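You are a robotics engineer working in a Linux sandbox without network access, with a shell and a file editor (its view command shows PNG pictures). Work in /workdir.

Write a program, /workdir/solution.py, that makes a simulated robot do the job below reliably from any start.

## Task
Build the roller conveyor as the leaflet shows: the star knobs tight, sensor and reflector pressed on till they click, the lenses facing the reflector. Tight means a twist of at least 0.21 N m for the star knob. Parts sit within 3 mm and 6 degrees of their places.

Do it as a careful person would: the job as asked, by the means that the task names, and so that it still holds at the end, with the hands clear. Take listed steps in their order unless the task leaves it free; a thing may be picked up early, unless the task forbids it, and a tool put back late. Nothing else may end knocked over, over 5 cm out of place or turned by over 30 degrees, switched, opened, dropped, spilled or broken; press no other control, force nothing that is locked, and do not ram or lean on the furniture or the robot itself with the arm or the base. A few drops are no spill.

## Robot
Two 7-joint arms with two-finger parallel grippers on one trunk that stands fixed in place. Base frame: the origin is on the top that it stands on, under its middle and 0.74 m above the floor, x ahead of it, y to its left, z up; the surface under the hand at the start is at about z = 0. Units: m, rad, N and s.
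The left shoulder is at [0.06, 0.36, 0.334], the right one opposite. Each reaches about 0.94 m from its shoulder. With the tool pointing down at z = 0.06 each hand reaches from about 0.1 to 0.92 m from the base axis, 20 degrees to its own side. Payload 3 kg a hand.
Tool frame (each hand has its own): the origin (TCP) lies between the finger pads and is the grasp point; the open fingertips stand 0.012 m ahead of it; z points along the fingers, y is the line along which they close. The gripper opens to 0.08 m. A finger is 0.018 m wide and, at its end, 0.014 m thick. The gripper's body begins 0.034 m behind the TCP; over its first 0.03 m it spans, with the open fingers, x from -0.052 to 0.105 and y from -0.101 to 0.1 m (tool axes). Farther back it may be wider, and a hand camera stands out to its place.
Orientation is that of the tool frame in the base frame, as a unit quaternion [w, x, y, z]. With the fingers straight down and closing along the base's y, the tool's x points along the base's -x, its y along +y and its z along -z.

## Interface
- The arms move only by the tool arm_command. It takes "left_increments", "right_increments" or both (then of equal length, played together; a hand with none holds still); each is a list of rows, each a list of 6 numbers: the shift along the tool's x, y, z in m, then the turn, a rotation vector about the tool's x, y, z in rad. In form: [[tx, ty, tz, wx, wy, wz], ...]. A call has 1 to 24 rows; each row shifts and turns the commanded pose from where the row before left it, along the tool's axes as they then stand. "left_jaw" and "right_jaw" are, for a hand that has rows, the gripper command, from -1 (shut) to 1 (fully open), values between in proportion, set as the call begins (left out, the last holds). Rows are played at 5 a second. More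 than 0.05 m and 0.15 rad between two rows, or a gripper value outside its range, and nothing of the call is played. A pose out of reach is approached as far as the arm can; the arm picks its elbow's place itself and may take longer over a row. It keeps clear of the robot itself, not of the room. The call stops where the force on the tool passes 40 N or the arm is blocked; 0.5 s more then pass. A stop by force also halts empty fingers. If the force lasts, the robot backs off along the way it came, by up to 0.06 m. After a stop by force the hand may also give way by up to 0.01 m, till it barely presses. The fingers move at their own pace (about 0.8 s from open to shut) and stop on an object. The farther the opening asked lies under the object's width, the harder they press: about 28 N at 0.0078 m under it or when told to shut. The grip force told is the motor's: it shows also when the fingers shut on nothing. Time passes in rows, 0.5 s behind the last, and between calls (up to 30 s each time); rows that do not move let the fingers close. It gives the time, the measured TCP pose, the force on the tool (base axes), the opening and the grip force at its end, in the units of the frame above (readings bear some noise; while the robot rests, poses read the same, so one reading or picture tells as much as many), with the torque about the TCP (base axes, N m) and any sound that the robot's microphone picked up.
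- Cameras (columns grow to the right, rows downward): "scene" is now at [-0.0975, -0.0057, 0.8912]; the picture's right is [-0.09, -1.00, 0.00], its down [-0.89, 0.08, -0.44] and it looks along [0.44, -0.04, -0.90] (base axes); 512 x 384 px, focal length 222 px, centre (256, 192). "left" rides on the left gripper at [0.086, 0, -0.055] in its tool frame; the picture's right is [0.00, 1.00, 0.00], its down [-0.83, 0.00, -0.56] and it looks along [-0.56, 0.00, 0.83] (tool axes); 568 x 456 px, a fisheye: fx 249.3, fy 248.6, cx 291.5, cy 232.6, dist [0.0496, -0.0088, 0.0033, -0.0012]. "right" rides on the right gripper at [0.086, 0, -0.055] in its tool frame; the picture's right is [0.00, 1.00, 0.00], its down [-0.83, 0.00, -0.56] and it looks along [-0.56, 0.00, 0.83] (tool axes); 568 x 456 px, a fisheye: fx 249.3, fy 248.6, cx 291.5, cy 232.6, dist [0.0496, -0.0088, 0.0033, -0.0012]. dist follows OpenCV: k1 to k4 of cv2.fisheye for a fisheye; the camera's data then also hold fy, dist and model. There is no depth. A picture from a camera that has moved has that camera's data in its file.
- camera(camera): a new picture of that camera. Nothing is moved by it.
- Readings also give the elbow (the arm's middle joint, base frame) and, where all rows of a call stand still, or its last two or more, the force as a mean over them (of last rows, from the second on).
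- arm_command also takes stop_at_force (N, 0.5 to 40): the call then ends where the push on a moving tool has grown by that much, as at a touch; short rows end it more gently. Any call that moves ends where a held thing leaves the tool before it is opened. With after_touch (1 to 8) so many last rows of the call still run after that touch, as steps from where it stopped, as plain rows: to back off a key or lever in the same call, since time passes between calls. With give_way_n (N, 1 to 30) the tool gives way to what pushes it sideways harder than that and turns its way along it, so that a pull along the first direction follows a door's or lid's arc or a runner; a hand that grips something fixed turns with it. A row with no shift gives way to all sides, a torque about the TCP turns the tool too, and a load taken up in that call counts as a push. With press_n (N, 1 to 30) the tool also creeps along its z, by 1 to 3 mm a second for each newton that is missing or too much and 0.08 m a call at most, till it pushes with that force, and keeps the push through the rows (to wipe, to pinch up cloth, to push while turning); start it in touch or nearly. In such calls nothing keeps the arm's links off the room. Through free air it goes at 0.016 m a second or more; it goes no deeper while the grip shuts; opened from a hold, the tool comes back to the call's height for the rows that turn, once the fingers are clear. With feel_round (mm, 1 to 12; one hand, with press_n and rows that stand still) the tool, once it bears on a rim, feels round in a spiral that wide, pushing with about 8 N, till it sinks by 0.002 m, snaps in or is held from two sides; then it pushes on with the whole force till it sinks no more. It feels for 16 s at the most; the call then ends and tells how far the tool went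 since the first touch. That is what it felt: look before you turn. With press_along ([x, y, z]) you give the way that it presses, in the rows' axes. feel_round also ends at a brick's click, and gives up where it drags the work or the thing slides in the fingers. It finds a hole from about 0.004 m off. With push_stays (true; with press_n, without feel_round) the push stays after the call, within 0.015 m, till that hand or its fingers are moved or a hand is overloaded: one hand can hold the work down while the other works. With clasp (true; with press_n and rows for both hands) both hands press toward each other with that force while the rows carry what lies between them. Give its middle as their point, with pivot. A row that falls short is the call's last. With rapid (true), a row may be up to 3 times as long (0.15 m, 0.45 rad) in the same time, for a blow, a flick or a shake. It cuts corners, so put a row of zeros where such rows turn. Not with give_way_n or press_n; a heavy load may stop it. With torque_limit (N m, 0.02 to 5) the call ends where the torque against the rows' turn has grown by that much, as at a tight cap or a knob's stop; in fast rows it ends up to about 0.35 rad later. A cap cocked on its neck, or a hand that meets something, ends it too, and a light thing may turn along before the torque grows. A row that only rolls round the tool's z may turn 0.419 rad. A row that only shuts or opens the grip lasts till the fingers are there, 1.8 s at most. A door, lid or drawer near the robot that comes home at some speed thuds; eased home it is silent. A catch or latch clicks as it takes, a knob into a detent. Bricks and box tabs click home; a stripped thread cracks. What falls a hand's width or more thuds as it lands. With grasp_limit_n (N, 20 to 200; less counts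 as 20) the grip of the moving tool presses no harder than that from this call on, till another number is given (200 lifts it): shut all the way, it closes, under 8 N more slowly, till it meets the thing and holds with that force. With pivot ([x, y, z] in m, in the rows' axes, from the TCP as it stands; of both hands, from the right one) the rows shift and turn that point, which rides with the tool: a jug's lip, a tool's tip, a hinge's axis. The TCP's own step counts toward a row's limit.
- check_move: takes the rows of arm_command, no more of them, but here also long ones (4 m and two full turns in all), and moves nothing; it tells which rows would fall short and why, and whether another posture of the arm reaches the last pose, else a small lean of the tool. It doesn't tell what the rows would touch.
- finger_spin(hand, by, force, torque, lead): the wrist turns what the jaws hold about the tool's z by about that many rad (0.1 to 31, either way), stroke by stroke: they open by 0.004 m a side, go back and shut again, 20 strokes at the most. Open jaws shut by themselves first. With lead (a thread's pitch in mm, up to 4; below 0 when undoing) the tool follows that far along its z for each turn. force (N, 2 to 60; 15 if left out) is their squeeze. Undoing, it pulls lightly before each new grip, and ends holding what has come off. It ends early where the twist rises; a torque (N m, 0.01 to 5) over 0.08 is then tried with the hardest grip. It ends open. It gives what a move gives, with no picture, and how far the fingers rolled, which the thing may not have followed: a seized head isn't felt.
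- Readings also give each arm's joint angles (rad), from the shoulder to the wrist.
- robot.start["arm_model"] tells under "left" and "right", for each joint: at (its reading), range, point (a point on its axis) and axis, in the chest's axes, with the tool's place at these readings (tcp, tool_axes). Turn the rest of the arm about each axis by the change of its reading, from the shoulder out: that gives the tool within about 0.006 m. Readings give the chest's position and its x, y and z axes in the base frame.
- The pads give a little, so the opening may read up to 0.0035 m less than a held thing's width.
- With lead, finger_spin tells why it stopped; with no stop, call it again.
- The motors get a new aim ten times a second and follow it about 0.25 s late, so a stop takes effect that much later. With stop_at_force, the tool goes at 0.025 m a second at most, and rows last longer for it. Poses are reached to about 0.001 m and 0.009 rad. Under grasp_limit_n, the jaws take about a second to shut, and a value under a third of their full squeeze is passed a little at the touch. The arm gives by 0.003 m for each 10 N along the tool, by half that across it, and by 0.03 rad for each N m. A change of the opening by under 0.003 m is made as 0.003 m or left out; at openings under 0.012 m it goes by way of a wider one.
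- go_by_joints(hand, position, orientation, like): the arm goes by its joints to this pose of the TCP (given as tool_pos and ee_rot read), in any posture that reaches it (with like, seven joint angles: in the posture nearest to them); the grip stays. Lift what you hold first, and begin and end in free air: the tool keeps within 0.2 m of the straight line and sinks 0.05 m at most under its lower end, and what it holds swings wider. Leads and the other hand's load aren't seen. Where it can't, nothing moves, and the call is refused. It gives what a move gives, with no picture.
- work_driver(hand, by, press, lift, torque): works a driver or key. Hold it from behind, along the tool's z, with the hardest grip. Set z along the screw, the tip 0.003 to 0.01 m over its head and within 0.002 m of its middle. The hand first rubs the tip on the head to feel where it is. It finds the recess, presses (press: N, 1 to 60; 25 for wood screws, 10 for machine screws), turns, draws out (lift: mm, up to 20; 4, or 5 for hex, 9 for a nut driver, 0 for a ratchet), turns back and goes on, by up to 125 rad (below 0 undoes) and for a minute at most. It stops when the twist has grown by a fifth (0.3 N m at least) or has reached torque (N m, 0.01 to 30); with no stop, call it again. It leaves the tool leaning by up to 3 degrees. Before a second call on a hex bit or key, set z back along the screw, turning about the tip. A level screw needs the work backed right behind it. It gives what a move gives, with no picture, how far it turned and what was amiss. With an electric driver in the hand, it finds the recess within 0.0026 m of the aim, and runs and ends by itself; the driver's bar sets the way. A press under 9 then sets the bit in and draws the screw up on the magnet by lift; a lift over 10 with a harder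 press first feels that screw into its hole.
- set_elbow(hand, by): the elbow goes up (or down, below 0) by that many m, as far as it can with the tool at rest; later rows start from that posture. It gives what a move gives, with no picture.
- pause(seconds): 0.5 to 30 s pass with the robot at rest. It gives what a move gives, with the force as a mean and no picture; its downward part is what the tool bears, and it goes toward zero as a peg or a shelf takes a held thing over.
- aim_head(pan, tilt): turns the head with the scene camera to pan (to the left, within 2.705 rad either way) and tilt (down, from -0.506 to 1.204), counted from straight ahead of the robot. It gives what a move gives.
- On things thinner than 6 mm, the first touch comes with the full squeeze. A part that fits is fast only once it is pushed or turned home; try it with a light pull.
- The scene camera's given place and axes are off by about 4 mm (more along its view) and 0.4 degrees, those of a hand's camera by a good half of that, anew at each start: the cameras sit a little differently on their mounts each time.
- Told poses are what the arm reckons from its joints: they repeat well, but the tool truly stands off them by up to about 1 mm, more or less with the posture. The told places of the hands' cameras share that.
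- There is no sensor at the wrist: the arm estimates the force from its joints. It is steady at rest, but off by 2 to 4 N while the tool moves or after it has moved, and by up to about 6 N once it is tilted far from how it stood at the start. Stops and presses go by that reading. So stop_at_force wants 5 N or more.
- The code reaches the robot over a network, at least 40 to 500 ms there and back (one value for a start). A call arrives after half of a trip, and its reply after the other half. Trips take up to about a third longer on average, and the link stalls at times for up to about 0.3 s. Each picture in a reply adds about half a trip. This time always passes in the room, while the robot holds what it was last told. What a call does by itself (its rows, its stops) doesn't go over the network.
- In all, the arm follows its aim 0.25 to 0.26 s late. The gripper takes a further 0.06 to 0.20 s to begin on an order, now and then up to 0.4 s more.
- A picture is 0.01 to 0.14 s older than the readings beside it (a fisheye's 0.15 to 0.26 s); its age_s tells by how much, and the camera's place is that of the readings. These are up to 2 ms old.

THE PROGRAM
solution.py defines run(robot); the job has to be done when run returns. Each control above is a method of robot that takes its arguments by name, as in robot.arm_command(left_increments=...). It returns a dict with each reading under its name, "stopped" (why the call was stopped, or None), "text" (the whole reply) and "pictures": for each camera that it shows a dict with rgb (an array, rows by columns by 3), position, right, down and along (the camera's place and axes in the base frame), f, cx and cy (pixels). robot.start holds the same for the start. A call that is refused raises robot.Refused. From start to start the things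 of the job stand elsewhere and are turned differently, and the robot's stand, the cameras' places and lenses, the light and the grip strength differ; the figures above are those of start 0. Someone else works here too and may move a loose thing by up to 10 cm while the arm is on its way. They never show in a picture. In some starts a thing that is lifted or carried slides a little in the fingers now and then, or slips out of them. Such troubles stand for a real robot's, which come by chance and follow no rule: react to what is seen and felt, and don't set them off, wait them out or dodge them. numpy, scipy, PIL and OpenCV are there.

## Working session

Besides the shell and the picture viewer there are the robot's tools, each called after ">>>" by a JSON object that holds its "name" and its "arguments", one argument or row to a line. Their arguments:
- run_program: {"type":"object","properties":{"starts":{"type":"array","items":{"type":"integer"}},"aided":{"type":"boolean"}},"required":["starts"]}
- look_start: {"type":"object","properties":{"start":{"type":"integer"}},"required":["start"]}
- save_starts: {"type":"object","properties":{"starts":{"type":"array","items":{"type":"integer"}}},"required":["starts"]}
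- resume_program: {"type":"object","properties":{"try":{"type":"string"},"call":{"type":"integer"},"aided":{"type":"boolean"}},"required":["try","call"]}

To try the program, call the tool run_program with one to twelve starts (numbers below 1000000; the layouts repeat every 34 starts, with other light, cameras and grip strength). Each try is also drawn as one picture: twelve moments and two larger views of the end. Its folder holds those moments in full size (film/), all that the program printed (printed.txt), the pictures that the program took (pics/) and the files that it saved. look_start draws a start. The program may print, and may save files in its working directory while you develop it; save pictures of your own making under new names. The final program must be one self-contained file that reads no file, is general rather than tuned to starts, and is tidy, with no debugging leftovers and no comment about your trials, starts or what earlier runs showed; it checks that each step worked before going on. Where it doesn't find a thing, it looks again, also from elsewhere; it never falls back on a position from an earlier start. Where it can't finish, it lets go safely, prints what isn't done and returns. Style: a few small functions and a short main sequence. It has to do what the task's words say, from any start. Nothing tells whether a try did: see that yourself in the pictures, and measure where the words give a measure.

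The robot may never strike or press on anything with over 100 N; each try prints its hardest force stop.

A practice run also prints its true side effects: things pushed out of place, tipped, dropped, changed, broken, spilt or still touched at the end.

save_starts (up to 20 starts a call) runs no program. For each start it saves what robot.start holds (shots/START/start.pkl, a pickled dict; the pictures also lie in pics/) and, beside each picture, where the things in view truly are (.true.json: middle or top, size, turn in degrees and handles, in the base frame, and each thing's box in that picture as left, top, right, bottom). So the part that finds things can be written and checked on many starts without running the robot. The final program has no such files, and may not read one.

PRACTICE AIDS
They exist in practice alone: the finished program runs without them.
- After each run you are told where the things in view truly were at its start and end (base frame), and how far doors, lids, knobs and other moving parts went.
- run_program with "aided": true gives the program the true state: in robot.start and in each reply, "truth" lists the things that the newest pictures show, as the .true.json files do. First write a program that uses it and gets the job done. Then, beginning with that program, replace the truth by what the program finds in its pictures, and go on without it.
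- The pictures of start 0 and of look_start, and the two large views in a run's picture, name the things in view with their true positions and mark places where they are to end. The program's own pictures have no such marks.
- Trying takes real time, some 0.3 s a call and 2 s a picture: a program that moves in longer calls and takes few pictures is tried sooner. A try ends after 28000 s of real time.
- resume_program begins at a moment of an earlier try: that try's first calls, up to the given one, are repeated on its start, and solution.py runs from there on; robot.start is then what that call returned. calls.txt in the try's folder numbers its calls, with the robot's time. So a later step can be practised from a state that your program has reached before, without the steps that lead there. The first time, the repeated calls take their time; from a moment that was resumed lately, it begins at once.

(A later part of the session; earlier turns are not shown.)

```bash
cd /workdir; cat dev/src/1_*.py dev/src/2_*.py dev/src/3_*.py
```

```text
"""Builds the roller conveyor of the leaflet: rollers, guides, star knobs, sensor, reflector, end stop.

Parts are found by colour and measured by fitting their edge models to the pictures. Grasps and arm
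postures are planned against a box model of the table top. Each part is checked in the hand before it
is put in, and in its place afterwards. Poses are 4 x 4 matrices; lengths are in m unless marked mm.
"""
from dataclasses import dataclass, field
from functools import cached_property
from heapq import heappop, heappush
from itertools import product

import cv2
import numpy as np
from numpy.linalg import inv, norm
from scipy.spatial.transform import Rotation

MM = 0.001
DEG = np.pi / 180
NOTHING = np.zeros((0, 4, 4))


class Trouble(Exception):
    """A step that did not work as planned."""


# ---------------------------------------------------------------- poses and boxes

def pose(position=(0, 0, 0), turn=(0, 0, 0)):
    result = np.eye(4)
    result[:3, :3] = Rotation.from_rotvec(turn).as_matrix()
    result[:3, 3] = position
    return result


def shift(x=0.0, y=0.0, z=0.0):
    result = np.eye(4)
    result[:3, 3] = x, y, z
    return result


def turn(x=0.0, y=0.0, z=0.0):
    return pose(turn=(x, y, z))


def apply(transform, points):
    return np.asarray(points) @ transform[:3, :3].T + transform[:3, 3]


def difference(start, end):
    """The shift and the rotation vector that lead from one pose to another, in the first one's axes."""
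    step = inv(start) @ end
    return np.r_[step[:3, 3], Rotation.from_matrix(step[:3, :3]).as_rotvec()]


def apart(first, second):
    return norm(first[:3, 3] - second[:3, 3])


def heading(of):
    return np.arctan2(of[1, 0], of[0, 0])


def at_height(of, z):
    return shift(z=z - of[2, 3]) @ of


def pointing_down(x, y, z, yaw=0.0):
    return shift(x, y, z) @ turn(z=yaw) @ turn(y=np.pi)


def line(waypoints, step, angle):
    """Poses along straight legs through the waypoints, at most a step and an angle apart."""
    result = [waypoints[0]]
    for start, end in zip(waypoints, waypoints[1:]):
        way = difference(start, end)
        count = int(max(norm(way[:3]) / step, norm(way[3:]) / angle)) + 1
        result += [start @ pose(way[:3] * k / count, way[3:] * k / count) for k in range(1, count + 1)]
    return np.array(result)


def boxes(*spans):
    """Boxes given as (x0, x1, y0, y1, z0, z1) in mm, each as the matrix that maps the cube +-1 onto it."""
    limits = np.array(spans, float).reshape(-1, 3, 2) * MM
    return np.array([shift(*lim.mean(1)) @ np.diag([*abs(lim[:, 1] - lim[:, 0]) / 2, 1]) for lim in limits])


def unpack(solids):
    half = norm(solids[:, :3, :3], axis=1)
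    return solids[:, :3, 3], solids[:, :3, :3] / half[:, None], half


def point_gaps(points, solids):
    """The distance of each point from the nearest box."""
    centre, axes, half = unpack(solids)
    local = points.reshape(-1, 3) @ axes - centre[:, None] @ axes
    outside = np.maximum(abs(local) - half[:, None], 0)
    return np.sqrt(np.einsum('mni,mni->mn', outside, outside).min(0)).reshape(points.shape[:-1])


def gap(first, second, far=0.03):
    """The least gap between two sets of boxes by separating axes: below 0 where they overlap, `far` at most."""
    first = first.reshape(-1, 4, 4)
    (centre_a, axes_a, half_a), (centre_b, axes_b, half_b) = unpack(first), unpack(second)
    extent_a, extent_b = abs(first[:, :3, :3]).sum(2), abs(second[:, :3, :3]).sum(2)
    near = abs(centre_a[:, None] - centre_b) - extent_a[:, None] - extent_b < far
    i, j = np.nonzero(near.all(2))
    if not len(i):
        return far
    rows_a, rows_b = axes_a[i].transpose(0, 2, 1), axes_b[j].transpose(0, 2, 1)
    axes = np.concatenate([rows_a, rows_b, np.cross(rows_a[:, :, None], rows_b[:, None]).reshape(-1, 9, 3)], 1)
    axes /= np.maximum(norm(axes, axis=2, keepdims=True), 1e-9)
    spread = abs(axes @ first[i, :3, :3]).sum(2) + abs(axes @ second[j, :3, :3]).sum(2)
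    gaps = abs(axes @ (centre_a[i] - centre_b[j])[..., None])[..., 0] - spread
    return min(far, np.where(spread > 1e-6, gaps, -np.inf).max(1).min())


def hidden(eye, points, solids):
    """Tells for each point whether a box lies between it and the eye."""
    inward = inv(solids)
    start = inward[:, :3, :3] @ eye + inward[:, :3, 3]
    way = (points - eye) @ inward[:, :3, :3].transpose(0, 2, 1) + 1e-12
    low, high = (-1 - start[:, None]) / way, (1 - start[:, None]) / way
    enter, leave = np.minimum(low, high).max(2), np.maximum(low, high).min(2)
    return ((enter < leave) & (enter < 1) & (leave > 0)).any(0)


# ---------------------------------------------------------------- shapes of the parts (mm)

def prism(outline, low, high, step=3.0, smooth=False, rims=(True, True)):
    """Points on the edges of an upright prism, as rows: point, direction, both face normals, smoothness."""
    corners = np.c_[outline, np.zeros(len(outline))]
    sides = np.roll(corners, -1, 0) - corners
    up = np.array([0.0, 0.0, 1.0])
    normals = np.cross(sides, up) / norm(sides, axis=1)[:, None]
    rows = []

    def edge(start, way, first, second, soft):
        count = max(1, round(norm(way) / step))
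        rows.extend([(start + way * (k + 0.5) / count) * MM, way / norm(way), first, second, [soft] * 3]
                    for k in range(count))

    for k, corner in enumerate(corners):
        if high > low:
            edge(corner + low * up, (high - low) * up, normals[k - 1], normals[k], smooth)
        for z, face, wanted in ((low, -up, rims[0]), (high, up, rims[1])):
            if wanted:
                edge(corner + z * up, sides[k], normals[k] if high > low else up, face, False)
    return np.array(rows)


def rectangle(x0, x1, y0, y1):
    return [(x0, y0), (x1, y0), (x1, y1), (x0, y1)]


def circle(radius, x=0.0, y=0.0, count=32):
    angles = np.arange(count) * 2 * np.pi / count
    return np.c_[x + radius * np.cos(angles), y + radius * np.sin(angles)]


def star(grown=0.0):
    angles = np.arange(48) * np.pi / 24
    radius = grown + np.tile([15.6, 14.9, 13.0, 11.1, 10.3, 11.1, 13.0, 14.9], 6)
    return np.c_[radius * np.cos(angles), radius * np.sin(angles)]


def mark(outline, z, step=3.0):
    """The edges of a flat figure that faces up."""
    return prism(outline, z, z, step, rims=(False, True))


def moved(transform, edges):
    result = edges.copy()
    result[:, :4] = edges[:, :4] @ transform[:3, :3].T
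    result[:, 0] += transform[:3, 3]
    return result


def patch(colour, z, *outlines, weight=1.0, step=2.0):
    """A level area that shows a colour, or with a weight below 0 does not; an outline within another is a hole."""
    corners = np.concatenate(outlines, dtype=float)
    grid = np.mgrid[corners[:, 0].min() + 1:corners[:, 0].max():step,
                    corners[:, 1].min() + 1:corners[:, 1].max():step].reshape(2, -1).T
    within = [sum(cv2.pointPolygonTest(np.float32(outline), tuple(point), False) > 0 for outline in outlines) % 2 == 1
              for point in grid]
    return colour, weight, np.c_[grid[within], np.full(sum(within), z)] * MM


def oblong(colour, z, x, y, ground='table'):
    """The looks of a rectangle of one colour with the half sides x and y."""
    rim = rectangle(-x - 9, x + 9, -y - 9, y + 9), rectangle(-x - 3, x + 3, -y - 3, y + 3)
    return [patch(colour, z, rectangle(1 - x, x - 1, 1 - y, y - 1)), patch(colour, z, *rim, weight=-0.5),
            patch(ground, z, *rim, weight=0.2)]


@dataclass(eq=False)
class Kind:
    """What is known about a sort of thing. Its origin is its middle; fingers close on it along its y."""
    name: str
    edges: np.ndarray
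    solids: np.ndarray
    looks: list
    height: float  # of its origin over the table, where it is first looked for
    symmetry: int = 2  # how many times its outline repeats in a turn round z
    guesses: tuple = (0,)  # turns in degrees by which a first look may be mistaken
    fill: float = 1.0  # how much of its boxes' cross-section is solid
    width: float = 0.0  # between the fingers
    play: float = 0.006  # between it and each open finger
    offsets: tuple = (0,)  # where the fingers may take it, in mm from its middle toward the camera, best first
    heights: tuple = (0,)  # and in mm above its middle

    @property
    def half(self):
        return (abs(self.solids[:, :3, 3]) + abs(self.solids[:, :3, :3]).sum(2)).max(0)


RAIL_TOP = 0.06
RAIL_MIDDLE = 76
NOTCHES = [170 - 48 * k for k in range(7)]
STUDS = (146, -94)
PEG, SLOT = -146, -178
ALONG_X = turn(y=np.pi / 2)


def frame_kind():
    """The frame, with its origin at the height of the rails' tops; y runs along them toward the drive."""
    cuts = [(y, 4.15) for y in NOTCHES] + [(SLOT, 7.35)]
    outline = [(64.8, -196.3), (86.3, -196.3), (86.3, 196.3), (64.8, 196.3)]
    outline += [p for y, w in cuts for p in ((64.8, y + w), (74.8, y + w), (74.8, y - w), (64.8, y - w))]
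    rail = np.concatenate([
        mark(outline, 0, 5), prism(rectangle(64.8, 86.3, -196.3, 196.3), -38, 0, 12, rims=(True, False)),
        prism(rectangle(72, 80, PEG - 4, PEG + 4), 0, 11.2, 3, rims=(False, True)),
        *[prism(circle(3, RAIL_MIDDLE, y, 16), 16, 28, 3, True, (False, True)) for y in STUDS]])
    solids = np.concatenate([
        boxes((-102, -87, 146, 196, -34, -4), (-87, 87, 131, 161, -60, -38), (-87, 87, -161, -131, -60, -38)),
        *[boxes((s * 65, s * 87, -196.5, 196.5, -38, 0), (s * 72, s * 80, PEG - 4, PEG + 4, 0, 11),
                *[(s * 73, s * 79, y - 3, y + 3, 0, 28) for y in STUDS],
                *[(s * 87, s * 112, y - 15, y + 15, -60, -56) for y in (-146, 146)],
                *[(s * 95, s * 105, y - 5, y + 5, -56, -51) for y in (-146, 146)]) for s in (-1, 1)]])
    looks = [patch('metal', 0, *[rectangle(s * 67, s * 85, -195, 195) for s in (-1, 1)], step=4),
             patch('metal', -38, *[rectangle(-60, 60, y - 13, y + 13) for y in (-146, 146)], weight=0.5, step=4),
             patch('metal', 0, rectangle(-100, 100, -210, 210), rectangle(-90, 90, -200, 200), weight=-0.5, step=4),
             patch('metal', -38, rectangle(-40, 40, -125, 125), weight=-0.3, step=6)]
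    return Kind('frame', np.concatenate([rail, moved(np.diag([-1.0, 1, 1, 1]), rail)]), solids, looks, RAIL_TOP)


def leaflet_kind():
    """The leaning board of the leaflet, with its origin in the middle of its lower front edge."""
    lean, slope = turn(y=-60 * DEG), np.tan(30 * DEG)
    looks = [patch('table', -6, rectangle(-12, -3, -210, 210), weight=0.3, step=6)]
    for z in (5, 60, 120, 180):
        x = z * slope
        looks += [patch('paper', z, rectangle(x, x + 6, -208, 208), weight=0.15, step=6),
                  patch('paper', z, *[rectangle(x, x + 6, s * 192, s * 208) for s in (-1, 1)], weight=0.15, step=4),
                  patch('paper', z, *[rectangle(x, x + 6, s * 214, s * 230) for s in (-1, 1)], weight=-0.2, step=4)]
    solids = np.concatenate([lean @ boxes((0, 302, -211, 211, -10, 0)), boxes((70, 195, -211, 211, 0, 100))])
    return Kind('leaflet', moved(lean, mark(rectangle(0, 300, -210, 210), 0, 8)), solids, looks, 0.006, 1)


def rack_kind(slots):
    y = 23 * slots - 5
    walls = [rectangle(66, 81, -y, y), rectangle(-81, -66, -y, y)]
    edges = np.concatenate([prism(wall, -5, 11, 5) for wall in walls] + [prism(rectangle(-81, 81, -y, y), -11, -5, 5)])
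    looks = [patch('wood', 11, *walls, step=3), *oblong('wood', 11, 81, y)[1:],
             patch('table', 0, rectangle(-81, 81, -y, y), weight=-0.5, step=6)]
    solids = boxes((66, 81, -y, y, -11, 11), (-81, -66, -y, y, -11, 11), (-81, 81, -y, y, -11, -5))
    return Kind('rack', edges, solids, looks, 0.011)


def roller_kind(name, colour):
    end = np.concatenate([mark(circle(11.1, count=48), 62.7), mark(circle(3.15, count=16), 74),
                          prism(circle(3.95, count=16), 62.7, 73.2, 1.5, True, (True, False))])
    edges = np.concatenate([prism(circle(12.5), -61, 61, 4, True, (False, False)), end, moved(turn(x=np.pi), end)])
    solids = boxes(*[(-x, x, -y, y, -z, z) for x, y, z in ((61, 12.5, 7), (61, 7, 12.5), (61, 10.3, 10.3), (74, 3.3, 3.3))])
    return Kind(name, moved(ALONG_X, edges), solids,
                oblong(colour, 6, 62, 10, 'ground'), 0.02, fill=0.85, width=0.025, play=0.003,
                offsets=(0, 15, -15, 30, -30), heights=(4, 7))


def block_kind(name, colour, x, y, z, *marks, **details):
    edges = np.concatenate([prism(rectangle(-x, x, -y, y), -z, z, max(x / 30, 2)), *marks])
    return Kind(name, edges, boxes((-x, x, -y, y, -z, z)), oblong(colour, z, x, y), z * MM, width=2 * y * MM, **details)


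FRAME, LEAFLET, RACKS = frame_kind(), leaflet_kind(), [rack_kind(4), rack_kind(3)]
DRIVE_ROLLER, STEEL_ROLLER = roller_kind('drive roller', 'black'), roller_kind('steel roller', 'steel')
GUIDE = block_kind('side guide', 'yellow', 152, 10, 8, *[mark(circle(3.4, x, 0, 16), 8) for x in (-120, 120)],
                   play=0.0035, offsets=(15, 0, 30, -20, 50, 70, -45), heights=(10.5, 12.5, 14.5))
END_STOP = block_kind('end stop', 'red', 74, 7, 23, offsets=(0, 15, -15, 35, -35), heights=(14, 21))
SENSOR, REFLECTOR = (block_kind(name, colour, 9, 10, 18, guesses=range(0, 180, 30), heights=(13, 18))
                     for name, colour in (('light sensor', 'blue'), ('reflector', 'white')))
KNOB = Kind('star knob',
            np.concatenate([prism(star(), 0, 11.5, 3, True), mark(circle(4.2, count=16), 11.5),
                            prism(circle(7.5, count=20), -11.5, 0, 3, True, (True, False))]),
            boxes((-15.6, 15.6, -4, 4, 0, 11.5), (-11, 11, -14, 14, 0, 11.5), (-7.5, 7.5, -7.5, 7.5, -11.5, 0)),
            [patch('black', 11.5, star(-1), circle(5), weight=0.6), patch('metal', 11.5, star(-1), weight=0.4),
             patch('black', 11.5, circle(3.5), weight=-0.2), patch('black', 11.5, circle(24), star(3), weight=-0.5),
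             patch('wood', 11.5, circle(24), star(3), weight=-0.5), patch('table', 11.5, circle(24), star(3), weight=0.3)],
            0.0115, 6, (0, 20, 40), 0.8, 0.028, heights=(10, 14, 17.5))


# ---------------------------------------------------------------- pictures

# Shades as (log red/green, log blue/green, log green) less those of the table top, and the colours they count for.
SHADES = {'table': (0, 0, 0), 'grey': (0.22, -0.05, -0.05), 'black': (0.22, -0.05, -0.9), 'white': (0.25, -0.06, 0.55),
          'wood': (0.42, -0.31, -0.3), 'yellow': (0.36, -1.0, 0.4), 'red': (0.95, -0.15, -0.3),
          'blue': (-0.05, 0.42, -0.2)}
BLENDS = {'metal': ('grey', 'white', 'black'), 'steel': ('grey', 'white'), 'paper': ('grey', 'white'),
          'ground': ('table', 'wood'), 'lens': ('red', 'wood')}


class View:
    """A picture, the pose of its camera, and boxes round the hand that carried the camera."""

    def __init__(self, picture, camera, hand=NOTHING):
        self.lens, self.camera, self.hand = picture, camera, hand
        self.image = cv2.GaussianBlur(picture['rgb'].astype(np.float32), (0, 0), 0.6)

    @cached_property
    def shares(self):
        """For each shade, how likely each pixel is to be of it."""
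        logs = np.log(cv2.GaussianBlur(self.image, (0, 0), 0.7) + 8)
        shades = np.dstack([logs[..., 0] - logs[..., 1], logs[..., 2] - logs[..., 1], logs[..., 1]])
        plain = shades[(abs(shades[..., 1]) < 0.15) & (shades[..., 2] > 3.6)]
        shades -= np.median(plain[plain[:, 0] < np.percentile(plain[:, 0], 8) + 0.09], axis=0)
        odds = np.array([np.exp(-norm((shades - np.float32(shade)) * np.float32([1, 1, 0.22]), axis=2) / 0.03)
                         for shade in SHADES.values()]) + 1e-30
        return dict(zip(SHADES, odds / odds.sum(0)))

    def colour(self, name, points):
        """How far rows of points in the room show a colour."""
        image = sum(self.shares[shade] for shade in BLENDS.get(name, [name]))
        return self.sample(self.pixels(apply(inv(self.camera), points)), image)

    def sharpness(self, points, blockers):
        """How well the camera sees each point: 0 where it is hidden or out of the picture."""
        eye = self.camera[:3, 3]
        seen = self.inside(self.pixels(apply(inv(self.camera), points)))
        seen[seen] = ~hidden(eye, points[seen], np.concatenate([blockers, self.hand]))
        return seen * abs(eye[2] - points[:, 2]) / norm(eye - points, axis=1) ** 3

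    def pixels(self, points):
        """Where points given in the camera's axes appear."""
        lens, radius = self.lens, np.hypot(points[..., 0], points[..., 1]) + 1e-12
        angle = np.arctan2(radius, points[..., 2])
        if 'dist' in lens:
            angle = np.minimum(angle, 1.5)
            bent = angle * np.polyval([*lens['dist'][::-1], 1], angle ** 2)
        else:
            bent = np.tan(np.minimum(angle, 1.5))
        scale = np.array([lens['f'], lens.get('fy', lens['f'])])
        return points[..., :2] * (bent / radius)[..., None] * scale + (lens['cx'], lens['cy'])

    def inside(self, pixels):
        height, width = self.image.shape[:2]
        within = (pixels > 4).all(-1) & (pixels < (width - 5, height - 5)).all(-1)
        return within & (norm(pixels - (self.lens['cx'], self.lens['cy']), axis=-1) < 280)

    def sample(self, pixels, image=None):
        pixels = pixels.astype(np.float32)
        return cv2.remap(self.image if image is None else image, pixels[..., 0], pixels[..., 1], cv2.INTER_LINEAR)

    def visible(self, edges, place, blockers):
        """The edge points that the camera can see, for a model at a place in the camera's axes."""
        eye = inv(place)[:3, 3]
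        sight = eye - edges[:, 0]
        facing = np.einsum('nkj,nj->nk', edges[:, 2:4], sight) > 0
        keep = np.where(edges[:, 4, 0] > 0, facing[:, 0] != facing[:, 1], facing.any(1))
        edges = edges[keep & self.inside(self.pixels(apply(place, edges[:, 0])))]
        points = apply(self.camera @ place, edges[:, 0])
        sight = self.camera[:3, 3] - points
        points += 3 * MM * sight / norm(sight, axis=1)[:, None]
        return edges[~hidden(self.camera[:3, 3], points, np.concatenate([blockers, self.hand]))]

    def nearest_edges(self, edges, place, reach):
        """For each model point the picture's edge beside it: its pixel, its normal and how clear it is."""
        pixels = self.pixels(apply(place, edges[:, 0]))
        along = self.pixels(apply(place, edges[:, 0] + 1e-4 * edges[:, 1])) - pixels
        along /= norm(along, axis=1)[:, None] + 1e-12
        across = along[:, ::-1] * (1, -1)
        offsets = np.arange(-reach - 1, reach + 1.1, 0.5)
        profile = sum(self.sample((pixels + k * along)[:, None] + offsets[:, None] * across[:, None])
                      for k in (-1, 0, 1)) / 3
        slope = norm(profile[:, 2:] - profile[:, :-2], axis=2)
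        before, middle, after = slope[:, :-2], slope[:, 1:-1], slope[:, 2:]
        peaks = np.where((middle >= before) & (middle >= after), middle, 0)
        best = np.arange(len(pixels)), np.argmax(np.sqrt(peaks) * np.exp(-(offsets[2:-2] / reach) ** 2), 1)
        bend = np.minimum(before[best] - 2 * middle[best] + after[best], -1e-6)
        found = offsets[2:-2][best[1]] + np.clip(0.25 * (before[best] - after[best]) / bend, -0.3, 0.3)
        return pixels + found[:, None] * across, across, np.clip((peaks[best] - 2) / 7, 0, 1)


def told_camera(picture):
    axes = np.array([picture['right'], picture['down'], picture['along']]).T
    return pose(picture['position'], Rotation.from_matrix(axes).as_rotvec())


def match(views, kind, places, spread, blockers, reaches):
    """Finds the parameters for which the model's edges fall on those of the pictures.

    places(parameters) gives the model's pose in each camera's axes, spread how far each parameter may be
    from 0. Returns the parameters and the share of visible edge points that lie on a clear edge.
    """
    spread, values, share = np.array(spread, float), np.zeros(len(spread)), 0.0
    core = kind.solids @ np.diag([1, kind.fill, kind.fill, 1])

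    def misses(scaled):
        return np.concatenate([((view.pixels(apply(place, points)) - targets) * normals).sum(1) for view, place,
                               (points, targets, normals, _) in zip(views, places(scaled * spread), found) if len(points)])

    for reach in reaches:
        found = []
        for view, place in zip(views, places(values * spread)):
            seen = view.visible(kind.edges, place, np.concatenate([blockers, view.camera @ place @ core]))
            found.append((seen[:, 0], *(view.nearest_edges(seen, place, reach) if len(seen) else ([], [], []))))
        clear = np.concatenate([entry[3] for entry in found])
        if len(clear) < 12:
            return values * spread, 0.0
        miss = misses(values)
        rates = np.array([(misses(values + 1e-3 * unit) - miss) / 1e-3 for unit in np.eye(len(values))]).T
        for scale in np.geomspace(reach / 2, max(reach / 6, 0.35), 4):
            weights = 2 * clear / (1 + (miss / scale) ** 2)
            step = -np.linalg.solve(rates.T @ (rates * weights[:, None]) + np.eye(len(values)),
                                    rates.T @ (weights * miss) + values)
            values, miss = values + step, miss + rates @ step
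        share = np.mean(clear * np.exp(-(miss / 0.9) ** 2))
    return values * spread, share


def fit(views, kind, start, spread, blockers, reaches=(5, 4, 3, 2, 1.5)):
    """Refines a thing's pose; spread is its doubt along and round its own axes, in mm and degrees."""
    cameras = [inv(view.camera) for view in views]
    values, share = match(views, kind, lambda v: [camera @ start @ pose(v[:3], v[3:]) for camera in cameras],
                          np.array(spread) * ([MM] * 3 + [DEG] * 3), blockers, reaches)
    return start @ pose(values[:3], values[3:]), share


def sweep(views, kind, area, blockers, count, yaws=None):
    """The poses in an area (x0, x1, y0, y1) at which the pictures, laid onto the table, best match a kind's looks."""
    margin = max(norm(points[:, :2], axis=1).max() for *_, points in kind.looks)
    cell = max(2 * MM, margin / 45)
    rim = int(margin / cell) + 2
    grid = np.mgrid[area[0] - rim * cell:area[1] + rim * cell:cell, area[2] - rim * cell:area[3] + rim * cell:cell]
    layers = {}
    for colour, z in {(colour, points[0, 2]) for colour, _, points in kind.looks}:
        plane = np.dstack([*grid, np.full(grid.shape[1:], kind.height + z)])
        rough = plane[::5, ::5]
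        weights = [cv2.resize(view.sharpness(rough.reshape(-1, 3), blockers).reshape(rough.shape[:2]), None, fx=5, fy=5)
                   [:grid.shape[1], :grid.shape[2]] for view in views]
        shown = sum(weight * view.colour(colour, plane) for view, weight in zip(views, weights))
        layers[colour, z] = np.float32((shown + 0.003) / (sum(weights) + 0.01))
    if yaws is None:
        yaws = np.arange(0, 2 * np.pi / kind.symmetry, min(0.26, 7 * MM / margin))
    best, best_yaw = np.full(grid.shape[1:], -np.inf), np.zeros(grid.shape[1:])
    for yaw in yaws:
        score = 0
        for colour, weight, points in kind.looks:
            kernel = np.zeros((2 * rim + 1,) * 2, np.float32)
            np.add.at(kernel, tuple(np.round(apply(turn(z=yaw), points)[:, :2].T / cell).astype(int) + rim), 1)
            score = score + cv2.filter2D(layers[colour, points[0, 2]], -1, kernel * weight / len(points))
        best_yaw[score > best] = yaw
        best = np.maximum(best, score)
    best[:rim] = best[-rim:] = best[:, :rim] = best[:, -rim:] = -1
    peaks = (best == cv2.dilate(best, np.ones((13, 13)))) & (best > 0)
    found = sorted(zip(*np.nonzero(peaks)), key=lambda at: -best[at])[:count]
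    return [(shift(*grid[:, i, j], kind.height) @ turn(z=best_yaw[i, j]), best[i, j]) for i, j in found]
```

```bash
cd /workdir; cat dev/src/4_*.py dev/src/5_*.py
```

```text
# ---------------------------------------------------------------- arms

OPEN = 0.08
SWING_HEIGHT = 0.2
HAND = boxes((-18, 18, -103, 103, -55, -34), (-27, 27, -104, 104, -115, -55), (-54, -26, -19, 19, -86, -40),
             (20, 90, -6, 6, -98, -64), (-45, 45, -45, 45, -200, -100))
CAMERA = pose((0.094, 0, -0.066), (0, -34 * DEG, 0)) @ boxes((-13, 13, -18, 18, -15, 15))
ROBOT_BODY = boxes((-250, 95, -35, 35, 0, 125), (-75, 75, -65, 65, 0, 80), (-250, 25, -35, 35, 0, 1000),
                   (-100, 135, 265, 455, 0, 25), (-100, 135, -455, -265, 0, 25),
                   (-20, 125, 290, 430, 0, 400), (-20, 125, -430, -290, 0, 400))
KEEP_OUT = boxes((-500, 1500, -1500, 1500, -100, 0), (-100, 143, 257, 463, 0, 150), (-100, 143, -463, -257, 0, 150))


def finger_boxes(opening):
    y = opening / 2 / MM
    return boxes(*[(-x, x, side * (y + inner), side * (y + outer), low, high) for side in (1, -1)
                   for x, inner, outer, low, high in ((9, 0, 15, -7, 12), (10, 4, 17.5, -12, -7), (10, 7, 21, -19, -12),
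                                                      (11, 7, 27, -34, -19))])


def hand_boxes(opening):
    return np.concatenate([finger_boxes(opening), HAND, CAMERA])


class Arm:
    """One arm: its kinematics, its commanded pose and its camera's mount."""

    def __init__(self, cell, name):
        self.cell, self.name, self.side = cell, name, 1 if name == 'left' else -1
        model = cell.robot.start['arm_model'][name]
        chest = np.array(cell.robot.start['chest position'])
        self.zero, (self.low, self.high) = np.array(model['at']), np.array(model['range']).T
        self.points = np.array(model['point']) + chest
        self.axes = np.array(model['axis']) / norm(model['axis'], axis=1)[:, None]
        self.twists = np.zeros((7, 4, 4))
        self.twists[:, :3, :3] = np.cross(np.eye(3), self.axes[:, None])
        self.twists[:, :3, 3] = np.cross(self.points, self.axes)
        self.tool = shift(*(model['tcp'] + chest))
        self.tool[:3, :3] = Rotation.from_matrix(np.array(model['tool_axes']).T).as_matrix()
        self.aim, self.agreed = self.pose, 1
        self.opening, self.held, self.grip = OPEN, None, None
        self.mount = np.eye(4)
        self.parked, self.shunned = False, []
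        self.rest()

    def reading(self, key):
        return np.array(self.cell.state[f'{self.name}_{key}'])

    @property
    def pose(self):
        return pose(self.reading('tool_pos'), Rotation.from_quat(np.roll(self.reading('ee_rot'), -1)).as_rotvec())

    @property
    def joints(self):
        return self.reading('joint angles')

    @property
    def width(self):
        return float(self.reading('width'))

    def holds(self):
        return bool(self.held) and abs(self.width - self.held.kind.width) < 4 * MM

    def look(self):
        picture = self.cell.robot.camera(camera=self.name)['pictures'][self.name]
        hand = np.concatenate([finger_boxes(self.width), HAND])
        return View(picture, told_camera(picture) @ self.mount, self.pose @ hand)

    def chain(self, joints):
        """For rows of joint angles: the tool poses, and a point on and the direction of each joint's axis."""
        moved, points, axes = np.tile(np.eye(4), (len(joints), 1, 1)), [], []
        for twist, point, axis, angle in zip(self.twists, self.points, self.axes, (joints - self.zero).T):
            points.append(moved[:, :3, :3] @ point + moved[:, :3, 3])
            axes.append(moved[:, :3, :3] @ axis)
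            angle = angle[:, None, None]
            moved = moved @ (np.eye(4) + np.sin(angle) * twist + (1 - np.cos(angle)) * (twist @ twist))
        return moved @ self.tool, np.stack(points, 1), np.stack(axes, 1)

    def step_toward(self, joints, goal, damping):
        """One least-squares step of the joints toward a tool pose, and how far off they were."""
        tools, points, axes = self.chain(joints)
        spin = Rotation.from_matrix(goal[:3, :3] @ tools[:, :3, :3].transpose(0, 2, 1)).as_rotvec()
        error = np.c_[goal[:3, 3] - tools[:, :3, 3], spin]
        rates = np.concatenate([np.cross(axes, tools[:, None, :3, 3] - points), axes], 2)
        step = rates @ np.linalg.solve(rates.transpose(0, 2, 1) @ rates + damping * np.eye(6), error[..., None])
        return step[..., 0], norm(error, axis=1)

    def postures(self, goal):
        """Joint angles that reach a tool pose, spread over all ways of holding the elbow and the wrist."""
        low, high = np.array([[-2, -1.2, -1.8, 1.2, -2.8, -0.5, -3.5], [2, 1.2, 1.8, 3, 2.8, 1.6, 2]])
        joints = np.vstack([self.joints, np.random.default_rng(0).uniform(low, high, (80, 7))])
        for _ in range(28):
            step, error = self.step_toward(joints, goal, 2e-4)
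            step /= np.maximum(1, abs(step).max(1, keepdims=True) / 0.6)
            joints = np.clip(joints + step, self.low + 0.06, self.high - 0.06)
        return joints[error < 1e-3]

    def track(self, joints, poses):
        """The joint angles that each given posture passes through when the tool follows the poses."""
        tracks = []
        for goal in poses:
            for _ in range(2):
                joints = joints + self.step_toward(joints, goal, 1e-5)[0]
            tracks.append(joints)
        return np.stack(tracks, 1)

    def balls(self, joints):
        """The centres of balls that cover the links from the upper arm to the wrist."""
        points = self.chain(joints.reshape(-1, 7))[1]
        shoulder, upper, elbow, wrist, flange = (points[:, k] for k in (0, 2, 3, 4, 6))
        centres = [(shoulder + 2 * upper) / 3, upper, elbow, (2 * elbow + wrist) / 3, (elbow + 2 * wrist) / 3,
                   wrist, (wrist + flange) / 2]
        return np.stack(centres, 1).reshape(*joints.shape[:-1], -1, 3)

    def rest(self):
        """Notes where the links and the hand stand while the other arm works."""
        self.links = self.balls(self.joints)
        self.solids = np.concatenate([[shift(*centre) @ boxes((-65, 65) * 3)[0] for centre in self.links],
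                                      self.pose @ hand_boxes(self.opening)])

    def room(self, balls):
        """How far the links are from coming too near the other arm or a large thing."""
        between = norm(balls[..., None, :] - self.cell.other(self).links, axis=-1).min(-1)
        return np.minimum(point_gaps(balls, self.cell.large_obstacles()) - 0.075, between - 0.22)

    def strain(self, tracks):
        """How awkward each joint track is: infinite where it passes a limit or a link comes too near something."""
        spare, balls = np.minimum(tracks - self.low, self.high - tracks).min(1), self.balls(tracks)
        room = self.room(balls).min((1, 2))
        jumps = abs(np.diff(tracks, axis=1)).max((1, 2), initial=0)
        elbow = balls[:, :, 2, 2].min(1)
        cost = ((np.maximum(0.35 - spare, 0) ** 2).sum(1) * 10 + np.maximum(0.06 - room, 0) * 20
                + np.maximum(0.6 - elbow, 0) * 6 + np.maximum(jumps - 0.2, 0) * 5)
        return np.where((spare.min(1) > 0.02) & (room > 0) & (jumps < 0.6), cost, np.inf)

    def entries(self, waypoints):
        """Postures at the first waypoint from which the tool can follow the rest, with their strain, best first."""
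        joints = self.postures(waypoints[0])
        if not len(joints):
            return []
        strain = self.strain(self.track(joints, line(waypoints, 0.025, 0.15)))
        order = np.argsort(strain + 0.08 * norm(joints - self.joints, axis=1))
        return [(joints[k], strain[k]) for k in order if np.isfinite(strain[k])]

    def load(self):
        """Boxes round the hand and what it holds, in the tool's axes."""
        held = [self.grip @ self.held.kind.solids] if self.held else []
        return np.concatenate([hand_boxes(self.opening), *held])

    def clearance(self, poses):
        return gap(poses[:, None] @ self.load(), self.cell.obstacles(self, self.held))

    def command(self, goals, step=0.04, angle=0.13, rest=0, opening=None, **options):
        """Moves the tool on straight lines through the goals and returns the reply."""
        poses = line([self.aim, *goals], step, angle)
        rows = [difference(a, b).round(6).tolist() for a, b in zip(poses, poses[1:])] + [[0.0] * 6] * rest
        if opening is not None:
            self.opening = min(opening, OPEN)
            options[f'{self.name}_jaw'] = 2 * self.opening / OPEN - 1
        for first in range(0, len(rows), 24):
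            reply = self.cell.do('arm_command', **{f'{self.name}_increments': rows[first:first + 24]}, **options)
            if reply['stopped']:
                break
        self.aim = poses[-1]
        self.reckon(reply['stopped'] or 'press_n' in options)
        return reply

    def reckon(self, lost):
        """Keeps the commanded pose in step with the readings, which scatter a little round it."""
        error = difference(self.aim, self.pose)
        self.agreed = 1 if lost or norm(error[:3]) > 2 * MM or norm(error[3:]) > 0.015 else min(self.agreed + 1, 6)
        self.aim = self.aim @ pose(error[:3] / self.agreed, error[3:] / self.agreed)

    def move(self, *goals, **options):
        """A move through free air that has to arrive."""
        reply = self.command(goals, **options)
        if reply['stopped'] or (goals and apart(self.pose, goals[-1]) > 5 * MM):
            raise Trouble(f'the {self.name} hand was held up: {reply["stopped"]}')

    def in_reach(self, waypoints):
        poses = line([self.aim, *waypoints], 1, 1)
        rows = [difference(a, b).round(6).tolist() for a, b in zip(poses, poses[1:])]
        return 'every row is in reach' in self.cell.robot.check_move(**{f'{self.name}_increments': rows})['text']

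    def glide(self, path, limit):
        """Goes to the start of a path on straight lines, as low as is clear, if the whole stays under a strain."""
        start, end = self.aim, path[0]
        least = min(8 * MM, self.clearance(np.array([start, end])) - MM)
        for height in (0.0, 0.14, 0.18, 0.24, 0.32):
            height = max(height, start[2, 3], end[2, 3])
            way = [at_height(start, height), at_height(end, height), end]
            if self.clearance(line([start, *way], 0.012, 0.1)) < least:
                continue
            strain = self.strain(self.track(self.joints[None], line([start, *way, *path[1:]], 0.025, 0.15)))[0]
            if strain < limit and self.in_reach([*way, *path[1:]]):
                self.move(*way, rest=1)
                return True
        return False

    def swing(self, joints, goal):
        """Changes to a posture by the joints, if that way is clear."""
        way = np.linspace(self.joints, joints, 40)
        tools = self.chain(way)[0]
        if self.clearance(tools) < 0.015 or self.room(self.balls(way)).min() < 0 or (self.held and tools[:, 2, 2].max() > -0.5):
            return False
        try:
            reply = self.cell.do('go_by_joints', hand=self.name, position=goal[:3, 3].tolist(), like=joints.tolist(),
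                                 orientation=np.roll(Rotation.from_matrix(goal[:3, :3]).as_quat(), 1).tolist())
        except self.cell.robot.Refused:
            return False
        self.aim, self.agreed = goal, 5
        self.reckon(reply['stopped'])
        return not reply['stopped']

    def gates(self, goal):
        """Poses in free air, over a goal or nearer the table's middle, from which the hand can come down to it."""
        for pull, height in product((0, 0.3, 0.6), (SWING_HEIGHT, 0.28, 0.36)):
            gate = at_height(shift(*pull * ((0.38, 0.0) - goal[:2, 3])) @ goal, max(height, goal[2, 3]))
            if self.clearance(gate[None]) > 0.02:
                yield gate

    def travel(self, path):
        """Brings the tool to the first pose of a path, in a posture from which it can follow the rest."""
        if self.glide(path, 0.6):
            return
        for gate in self.gates(path[0]):
            entries = self.entries([gate, at_height(path[0], gate[2, 3]), *path])
            if not entries:
                continue
            if self.glide(path, entries[0][1] + 0.5):
                return
            if self.aim[2, 3] < gate[2, 3] - 0.01 or self.clearance(self.aim[None]) < 0.02:
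                any(self.glide([out], np.inf) for out in self.gates(at_height(self.aim, gate[2, 3])))
            if any(self.swing(joints, gate) for joints, _ in entries[:12]) and self.glide(path, np.inf):
                return
        if not self.glide(path, np.inf):
            self.shunned.append(path[0])
            raise Trouble(f'the {self.name} arm finds no way to {path[0][:3, 3].round(3)}')

    def park(self):
        self.travel([pointing_down(0.36, self.side * 0.72, 0.38, self.side * 0.7)])
        self.parked = True
        self.rest()

    def roll(self, by, angle=0.4, **options):
        """Turns the tool round its z and returns the reply."""
        return self.command([self.aim @ turn(z=by / 2), self.aim @ turn(z=by)], angle=angle, **options)

    def set_fingers(self, opening):
        self.command([], rest=1, opening=opening)
        self.opening = self.width


# ---------------------------------------------------------------- the things on the table

TABLE_TOP = (0.06, 0.72, -0.6, 0.6)
VIEWPOINTS = [(0.38, 0.04), (0.44, -0.03), (0.35, 0.1)]
UNSEEN = boxes((100, 800, -600, 600, 0, 90), (600, 800, -400, 400, 0, 270))
STOCK = {DRIVE_ROLLER: 1, STEEL_ROLLER: 6, GUIDE: 2, KNOB: 4, SENSOR: 1, REFLECTOR: 1, END_STOP: 1}


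@dataclass(eq=False)
class Thing:
    kind: Kind
    pose: np.ndarray
    fitted: bool = False

    @property
    def solids(self):
        return self.pose @ self.kind.solids


class Cell:
    """The robot and what it knows of the things on the table."""

    def __init__(self, robot):
        self.robot, self.state, self.things = robot, robot.start, []
        self.frame = self.leaflet = None
        self.pushed = 0.0
        self.arms = [Arm(self, 'left'), Arm(self, 'right')]

    def do(self, control, **arguments):
        self.state = getattr(self.robot, control)(**arguments)
        return self.state

    def other(self, arm):
        return self.arms[arm is self.arms[0]]

    def use(self, arm):
        """Makes way for an arm: only one of them is ever over the table."""
        if not self.other(arm).parked:
            self.other(arm).park()
        arm.parked = False

    def loose(self, kind):
        return [thing for thing in self.things if thing.kind is kind and not thing.fitted]

    def solids(self, *without):
        return np.concatenate([ROBOT_BODY, *[thing.solids for thing in self.things if thing not in without]])

    def obstacles(self, arm, *without):
        return np.concatenate([KEEP_OUT, self.other(arm).solids, self.solids(*without), NOTHING if self.frame else UNSEEN])

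    def large_obstacles(self):
        fixed = [self.frame.pose @ boxes((-87, 87, -197, 197, -60, 35))] if self.frame else [UNSEEN]
        return np.concatenate([KEEP_OUT, ROBOT_BODY, *fixed, self.leaflet.solids if self.leaflet else NOTHING])

    def find(self, kind, views, count, area=TABLE_TOP, without=(), yaws=None):
        """The poses of up to so many things of a kind that are not yet known, the surest first."""
        others = [thing for thing in self.things if thing not in without]
        blockers, results = self.solids(*without), []
        screens = np.concatenate([ROBOT_BODY, *[thing.solids for thing in others if thing.fitted or thing.kind is LEAFLET]])
        taken = self.solids(*without, *[thing for thing in others if thing.kind in RACKS and 'roller' in kind.name])
        for start, score in sweep(views, kind, area, screens, 2 * count + 4, yaws):
            if score > 0.7 and gap(start @ kind.solids, taken) > -9 * MM:
                doubt = 4 + 30 * kind.half[1]
                place, share = max((fit(views, kind, start @ turn(z=guess * DEG), (doubt, doubt, 1, 0.3, 0.3, 5), blockers,
                                        (doubt, 0.7 * doubt, 4, 3, 2, 1.5)) for guess in kind.guesses), key=lambda found: found[1])
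                results.append((score + share, share, place))
        found = []
        for _, share, place in sorted(results, key=lambda result: -result[0]):
            if share > 0.35 and len(found) < count and gap(place @ kind.solids, taken) > -5 * MM:
                found.append(place)
                taken = np.concatenate([taken, place @ kind.solids])
        return found


def views_from(arm, poses):
    views = []
    for goal in poses:
        arm.travel([goal])
        views.append(arm.look())
    return views


def calibrate(arm, views, frame):
    """Finds how the hand's camera sits on its mount from views of the frame, and corrects the views."""
    cameras = [inv(view.camera) for view in views]
    spread = np.array([6, 6, 0.3, 0.1, 0.1, 1.5, 2.5, 2.5, 2.5, 0.3, 0.3, 0.3]) * np.tile(np.repeat([MM, DEG], 3), 2)
    values, share = match(views, FRAME, lambda v: [inv(pose(v[6:9], v[9:])) @ camera @ frame @ pose(v[:3], v[3:6])
                                                   for camera in cameras], spread, NOTHING, (8, 6, 4, 3, 2, 1.5, 1.5))
    if share < 0.5:
        raise Trouble(f'the {arm.name} camera does not see the frame clearly')
    arm.mount = pose(values[6:9], values[9:])
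    for view in views:
        view.camera = view.camera @ arm.mount
    return frame @ pose(values[:3], values[3:6])


def find_leaflet(cell):
    arm = min(cell.arms, key=lambda arm: arm.parked)
    cell.use(arm)
    x, y = cell.frame.pose[:2, 3]
    for aside in (0, 0.15, -0.15):
        views = views_from(arm, [pointing_down(x + 0.09, y + aside, 0.37) @ turn(y=-0.25)])
        for place in cell.find(LEAFLET, views, 1, (x + 0.095, x + 0.3, y - 0.3, y + 0.3), [cell.leaflet],
                               np.arange(-40, 41, 2) * DEG):
            cell.things = [thing for thing in cell.things if thing is not cell.leaflet] + [Thing(LEAFLET, place)]
            cell.leaflet = cell.things[-1]
            return
    raise Trouble('the leaflet is not to be seen')


def overview(arm, spot):
    """Pictures of an arm's side of the table and of its middle."""
    x, y = spot
    return views_from(arm, [pointing_down(x, y + arm.side * 0.32, 0.28) @ turn(y=0.4),
                            pointing_down(x + 0.04, y, 0.24) @ turn(y=0.4)])


def note_things(cell, views):
    """Finds the leaflet, the racks and the parts that are not yet fitted."""
    cell.things = [thing for thing in cell.things if thing.fitted or thing is cell.leaflet]
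    find_leaflet(cell)
    for kind, count in {**dict.fromkeys(RACKS, 1), **STOCK}.items():
        count -= sum(thing.kind is kind for thing in cell.things)
        cell.things += [Thing(kind, place) for place in (cell.find(kind, views, count) if count else [])]


def survey(cell):
    """Looks the table over with both hands' cameras, measures the frame and notes all that is there."""
    for arm in cell.arms:
        arm.move(at_height(arm.aim, 0.38), pointing_down(0.42, arm.side * 0.42, 0.38))
        arm.rest()
    wide, frames = [], []
    for arm in cell.arms[::-1]:
        cell.use(arm)
        wide += overview(arm, VIEWPOINTS[0])
        views = wide[-2:] + views_from(arm, [pointing_down(0.38, 0.05, 0.21, yaw * arm.side) for yaw in (-1.3, 0, 1.3)])
        if not frames:
            starts = [start @ turn(z=yaw) for start, _ in sweep(views, FRAME, TABLE_TOP, NOTHING, 2) for yaw in (0, np.pi)]
            frames.append(max((fit(views, FRAME, start, (8, 8, 1, 0.3, 0.3, 2), NOTHING, (9, 7, 5, 4, 3))
                               for start in starts), key=lambda found: found[1])[0])
        frames.append(calibrate(arm, views, frames[-1]))
    cell.frame = Thing(FRAME, frames[1] @ pose(*np.split(difference(*frames[1:]) / 2, 2)), True)
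    cell.things.append(cell.frame)
    note_things(cell, wide)


def look_again(cell, attempt):
    """Looks for the loose things anew, each time from another place."""
    views = []
    for arm in sorted(cell.arms, key=lambda arm: arm.parked):
        cell.use(arm)
        views += overview(arm, VIEWPOINTS[attempt % len(VIEWPOINTS)])
    note_things(cell, views)
```

```bash
cd /workdir; cat dev/src/6_*.py
```

```text
# ---------------------------------------------------------------- taking parts and setting them down

def raised(of, height):
    return shift(z=height) @ of


def spread_fingers(kind):
    return kind.width + 2 * kind.play


def grasps(kind):
    """Tool poses in a part's axes, as (cost, pose, pose once the fingers have squared the part)."""
    for yaw, skew, offset, height, pitch, roll in product(
            range(0, 360, 360 // kind.symmetry), (0, -20, 20) if kind is KNOB else (0,), kind.offsets, kind.heights,
            (0, -10, 10, -20, 20, -30, 30, 45), (0, -5, 5, -9, 9, -13, 13)):
        square = turn(z=yaw * DEG) @ pointing_down(-offset * MM, 0, height * MM) @ turn(y=pitch * DEG)
        cost = (0.1 * kind.offsets.index(offset) + 0.2 * kind.heights.index(height)
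                + 0.025 * (abs(skew) + abs(pitch)) + 0.1 * abs(roll))
        yield cost, turn(z=skew * DEG) @ square @ turn(x=roll * DEG), square


def way_out(cell, thing):
    """The least level shift after which a thing can be lifted past the frame."""
    for length, angle in product((0, 0.01, 0.02, 0.03, 0.045), np.arange(8) * np.pi / 4):
        slide = shift(length * np.cos(angle), length * np.sin(angle))
        lift = line([slide @ thing.pose, raised(slide @ thing.pose, 0.07)], 0.01, 1)
        way = line([thing.pose, slide @ thing.pose], 0.004, 1)
        now = gap(thing.solids, cell.frame.solids)
        if (gap(lift[:, None] @ thing.kind.solids, cell.frame.solids) > 4 * MM
                and gap(way[:, None] @ thing.kind.solids, cell.solids(thing)) >= min(now, 0) - MM):
            return slide
    return np.eye(4)


def tightness(cell, arm, thing, path):
    """The cost of the open hand's coming near things on a path."""
    hand = line(path, 0.012, 1)[:, None] @ hand_boxes(spread_fingers(thing.kind))
    room = gap(hand, cell.obstacles(arm, thing), 8 * MM)
    return 2 * (1 - room / (8 * MM)) ** 2 if room > MM else np.inf


def awkwardness(arm, path):
    """The cost of an arm's coming down to a path and following it."""
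    entries = arm.entries([at_height(path[0], SWING_HEIGHT), *path])
    shunned = sum(norm(difference(path[0], bad) * (1, 1, 0, 0.1, 0.1, 0.1)) < 0.04 for bad in arm.shunned)
    return max(entries[0][1] - 0.5, 0) + 2 * shunned if entries else np.inf


def cheapest(options):
    """The option with the least sum of costs, as (sum, option). Each comes with an iterator of its costs, none
    below 0, which is run only as far as needed."""
    queue = [(0.0, index, option, costs) for index, (option, costs) in enumerate(options)]
    while queue:
        total, index, option, costs = heappop(queue)
        cost = next(costs, None)
        if cost is None:
            return total, option
        if cost < np.inf:
            heappush(queue, (total + cost, index, option, costs))
    return np.inf, None


def best_target(cell, arm, thing, grip, targets):
    """The target at which an arm can best put a thing that it holds with this grip, as (cost, target)."""
    def costs(tool):
        yield 0.2 * abs(heading(tool @ turn(y=np.pi)))
        yield tightness(cell, arm, thing, [raised(tool, 0.05), tool])
        yield awkwardness(arm, [tool])

    if thing.kind is KNOB and grip[2, 2] > -0.997:
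        return np.inf, None
    return cheapest((target, costs(target @ inv(grip))) for target in targets)


def choose(cell, things, targets):
    """The thing, the arm and the grasp that suit best, if possible so that it can go straight to a target."""
    slides, strains, onward = {thing: way_out(cell, thing) for thing in things}, {}, {}

    def costs(thing, arm, cost, grasp, square):
        tool, slide = thing.pose @ grasp, slides[thing]
        yield cost + 0.2 * arm.parked + 0.3 * (arm.side * tool[1, 3] < -0.1) + apart(tool, (targets or [tool])[0])
        path = [tool, slide @ tool, raised(slide @ tool, 0.09)]
        yield tightness(cell, arm, thing, [raised(tool, 0.09), *path])
        key = thing, arm, grasp[:3, :3].tobytes()
        if key not in strains:
            strains[key] = awkwardness(arm, path)
        yield strains[key]
        key = arm, square.tobytes()
        if key not in onward:
            onward[key] = min(best_target(cell, arm, thing, inv(square), targets)[0], 3)
        yield onward[key] * bool(targets)

    _, best = cheapest(((thing, arm, grasp, square, slides[thing]), costs(thing, arm, cost, grasp, square))
                       for cost, grasp, square in grasps(things[0].kind) for thing in things for arm in cell.arms)
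    if best is None:
        raise Trouble(f'no hand gets at the {things[0].kind.name}')
    return best


def look_at(cell, point, bearing):
    """A close picture of a point from a bearing, taken by the hand that gets there best."""
    def costs(arm, aside, tool):
        yield 0.3 * abs(aside) + 0.5 * arm.parked + 0.2 * abs(heading(tool @ turn(y=np.pi)))
        yield 0 if arm.clearance(tool[None]) > 0.01 else np.inf
        yield awkwardness(arm, [tool])

    tools = [(aside, shift(*point[:2], point[2] + 0.11) @ turn(z=bearing) @ shift(0.11) @ turn(z=np.pi + aside)
              @ pointing_down(0.086, 0, 0)) for aside in np.linspace(-1.5, 1.5, 7)]
    _, best = cheapest(((arm, tool), costs(arm, aside, tool)) for aside, tool in tools for arm in cell.arms)
    if best is None:
        return None
    cell.use(best[0])
    return views_from(best[0], [best[1]])[0]


def confirm(cell, thing, views, doubt):
    """Measures a lying thing anew; tells whether it is there."""
    place, share = fit(views, thing.kind, thing.pose, (doubt, doubt, 0.7, 0.5, 0.5, doubt), cell.solids(thing),
                       (2 + 2 * doubt, 4, 3, 2, 1.5))
    if share > 0.35:
        thing.pose = place
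    return share > 0.35


def find_front(cell, thing):
    """Turns the pose of a sensor or reflector so that its x points out of the face with the lenses."""
    lens = np.mgrid[9.5:10, -2:2.1:2, 1:13:1.5].reshape(3, -1).T * MM
    inward = np.arctan2(*(cell.frame.pose - thing.pose)[1::-1, 3])
    for bearing in inward + np.array([0, 2, -2, 1, -1, 3]):
        view = look_at(cell, thing.pose[:3, 3], bearing)
        if view is None:
            continue
        if not confirm(cell, thing, [view], 3):
            raise Trouble(f'the {thing.kind.name} is no longer where it was')
        faces = [thing.pose @ turn(z=k * np.pi / 2) for k in range(4)]
        for face in faces:
            eye = apply(inv(face), view.camera[:3, 3])
            if eye[0] > 0.25 * norm(eye) and view.colour('lens', apply(face, lens)[None]).mean() > 0.3:
                thing.pose = face
                confirm(cell, thing, [view], 1)
                return
    raise Trouble(f'the front of the {thing.kind.name} is not to be seen')


def inspect(arm, view):
    """Measures how the held thing sits in the fingers, also after it has slid in them."""
    kind = arm.held.kind
    if not arm.holds():
        raise Trouble(f'the {kind.name} is not in the fingers')
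    start = arm.pose @ arm.grip
    place, share = fit([view], kind, start, (0.5, 0.4, 0.05, 0.05, 0.05, 0.3), NOTHING, (5, 4, 3, 2, 1.5))
    slid, slid_share = fit([view], kind, start, (4, 0.5, 3, 0.5, 5, 0.5), NOTHING, (16, 12, 8, 6, 4, 3, 2, 1.5))
    if slid_share > share + 0.12:
        place, share = slid, slid_share
    arm.grip = inv(arm.pose) @ place


def take(cell, things, targets):
    """Picks one of the things up and returns the arm that holds it."""
    thing, arm, grasp, square, slide = choose(cell, things, targets)
    cell.use(arm)
    tool = thing.pose @ grasp
    arm.travel([raised(tool, 0.09), tool, raised(slide @ tool, 0.09)])
    views = [arm.look()]
    if not confirm(cell, thing, views, 3):
        raise Trouble(f'the {thing.kind.name} is no longer where it was')
    depth = thing.kind.half[2] - grasp[2, 3] + 0.012
    arm.move(raised(thing.pose @ grasp, depth + 0.012), rest=1, opening=spread_fingers(thing.kind))
    views.append(arm.look())
    if not (confirm(cell, thing, views[1:], 1.5) and confirm(cell, thing, views, 1)):
        raise Trouble(f'the {thing.kind.name} is no longer where it was')
    tool = thing.pose @ grasp
    arm.move(raised(tool, depth + 0.004), tool, stop_at_force=12)
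    arm.set_fingers(0)
    arm.held, arm.grip = thing, inv(square)
    if not arm.holds():
        raise Trouble(f'the fingers missed the {thing.kind.name}')
    arm.move(slide @ tool, raised(slide @ tool, 0.05), rest=1)
    inspect(arm, arm.look())
    return arm


def release(arm, height=0.05):
    thing = arm.held
    thing.pose, arm.held = arm.pose @ arm.grip, None
    arm.set_fingers(spread_fingers(thing.kind))
    arm.move(raised(arm.aim, height), rest=1)


def set_down(cell, arm):
    """Stands the held thing on the nearest free spot of the table."""
    thing = arm.held
    now = arm.pose @ arm.grip
    spots = [shift(x, y, thing.kind.half[2]) @ turn(z=heading(now))
             for x, y in product(np.arange(0.2, 0.56, 0.03), np.arange(-0.5, 0.51, 0.03))]
    around = boxes((-45, 45, -45, 45, 0, 10), (-100, 100, -100, 100, 30, 100))
    for spot in sorted(spots, key=lambda spot: apart(spot, now)):
        if (gap(spot @ around, cell.solids(thing)) > 0 and gap(spot @ thing.kind.solids, cell.solids(thing)) > 0.025
                and best_target(cell, arm, thing, arm.grip, [spot])[0] < 1.5):
            tool = spot @ inv(arm.grip)
            arm.travel([raised(tool, 0.03), tool])
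            arm.command([raised(tool, -1.5 * MM)], stop_at_force=6)
            release(arm)
            thing.pose = shift(*thing.pose[:2, 3], thing.kind.half[2]) @ turn(z=heading(thing.pose))
            return
    raise Trouble(f'there is no free spot for the {thing.kind.name}')


def fetch(cell, things, targets):
    """Gets a thing into a hand so that it can be put at one of the targets; returns the arm and that target."""
    for _ in range(3):
        if things[0].kind in (SENSOR, REFLECTOR):
            find_front(cell, things[0])
        arm = take(cell, things, targets)
        things = [arm.held]
        cost, target = best_target(cell, arm, arm.held, arm.grip, targets)
        if cost < np.inf:
            return arm, target
        set_down(cell, arm)
    raise Trouble(f'no grip on the {things[0].kind.name} suits its place')


def let_go(cell):
    """Frees the working hand after a mishap: what it still holds is set down, then it opens and rises."""
    arm = min(cell.arms, key=lambda arm: arm.parked)
    if arm.holds():
        try:
            arm.move(raised(arm.aim, 0.04), stop_at_force=12)
            set_down(cell, arm)
        except Trouble:
            arm.command([at_height(arm.aim, 0.013)], stop_at_force=8)
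    arm.held = None
    arm.set_fingers(max(arm.opening, arm.width + 0.008))
    arm.command([at_height(arm.aim, max(arm.aim[2, 3], 0.15))])
```

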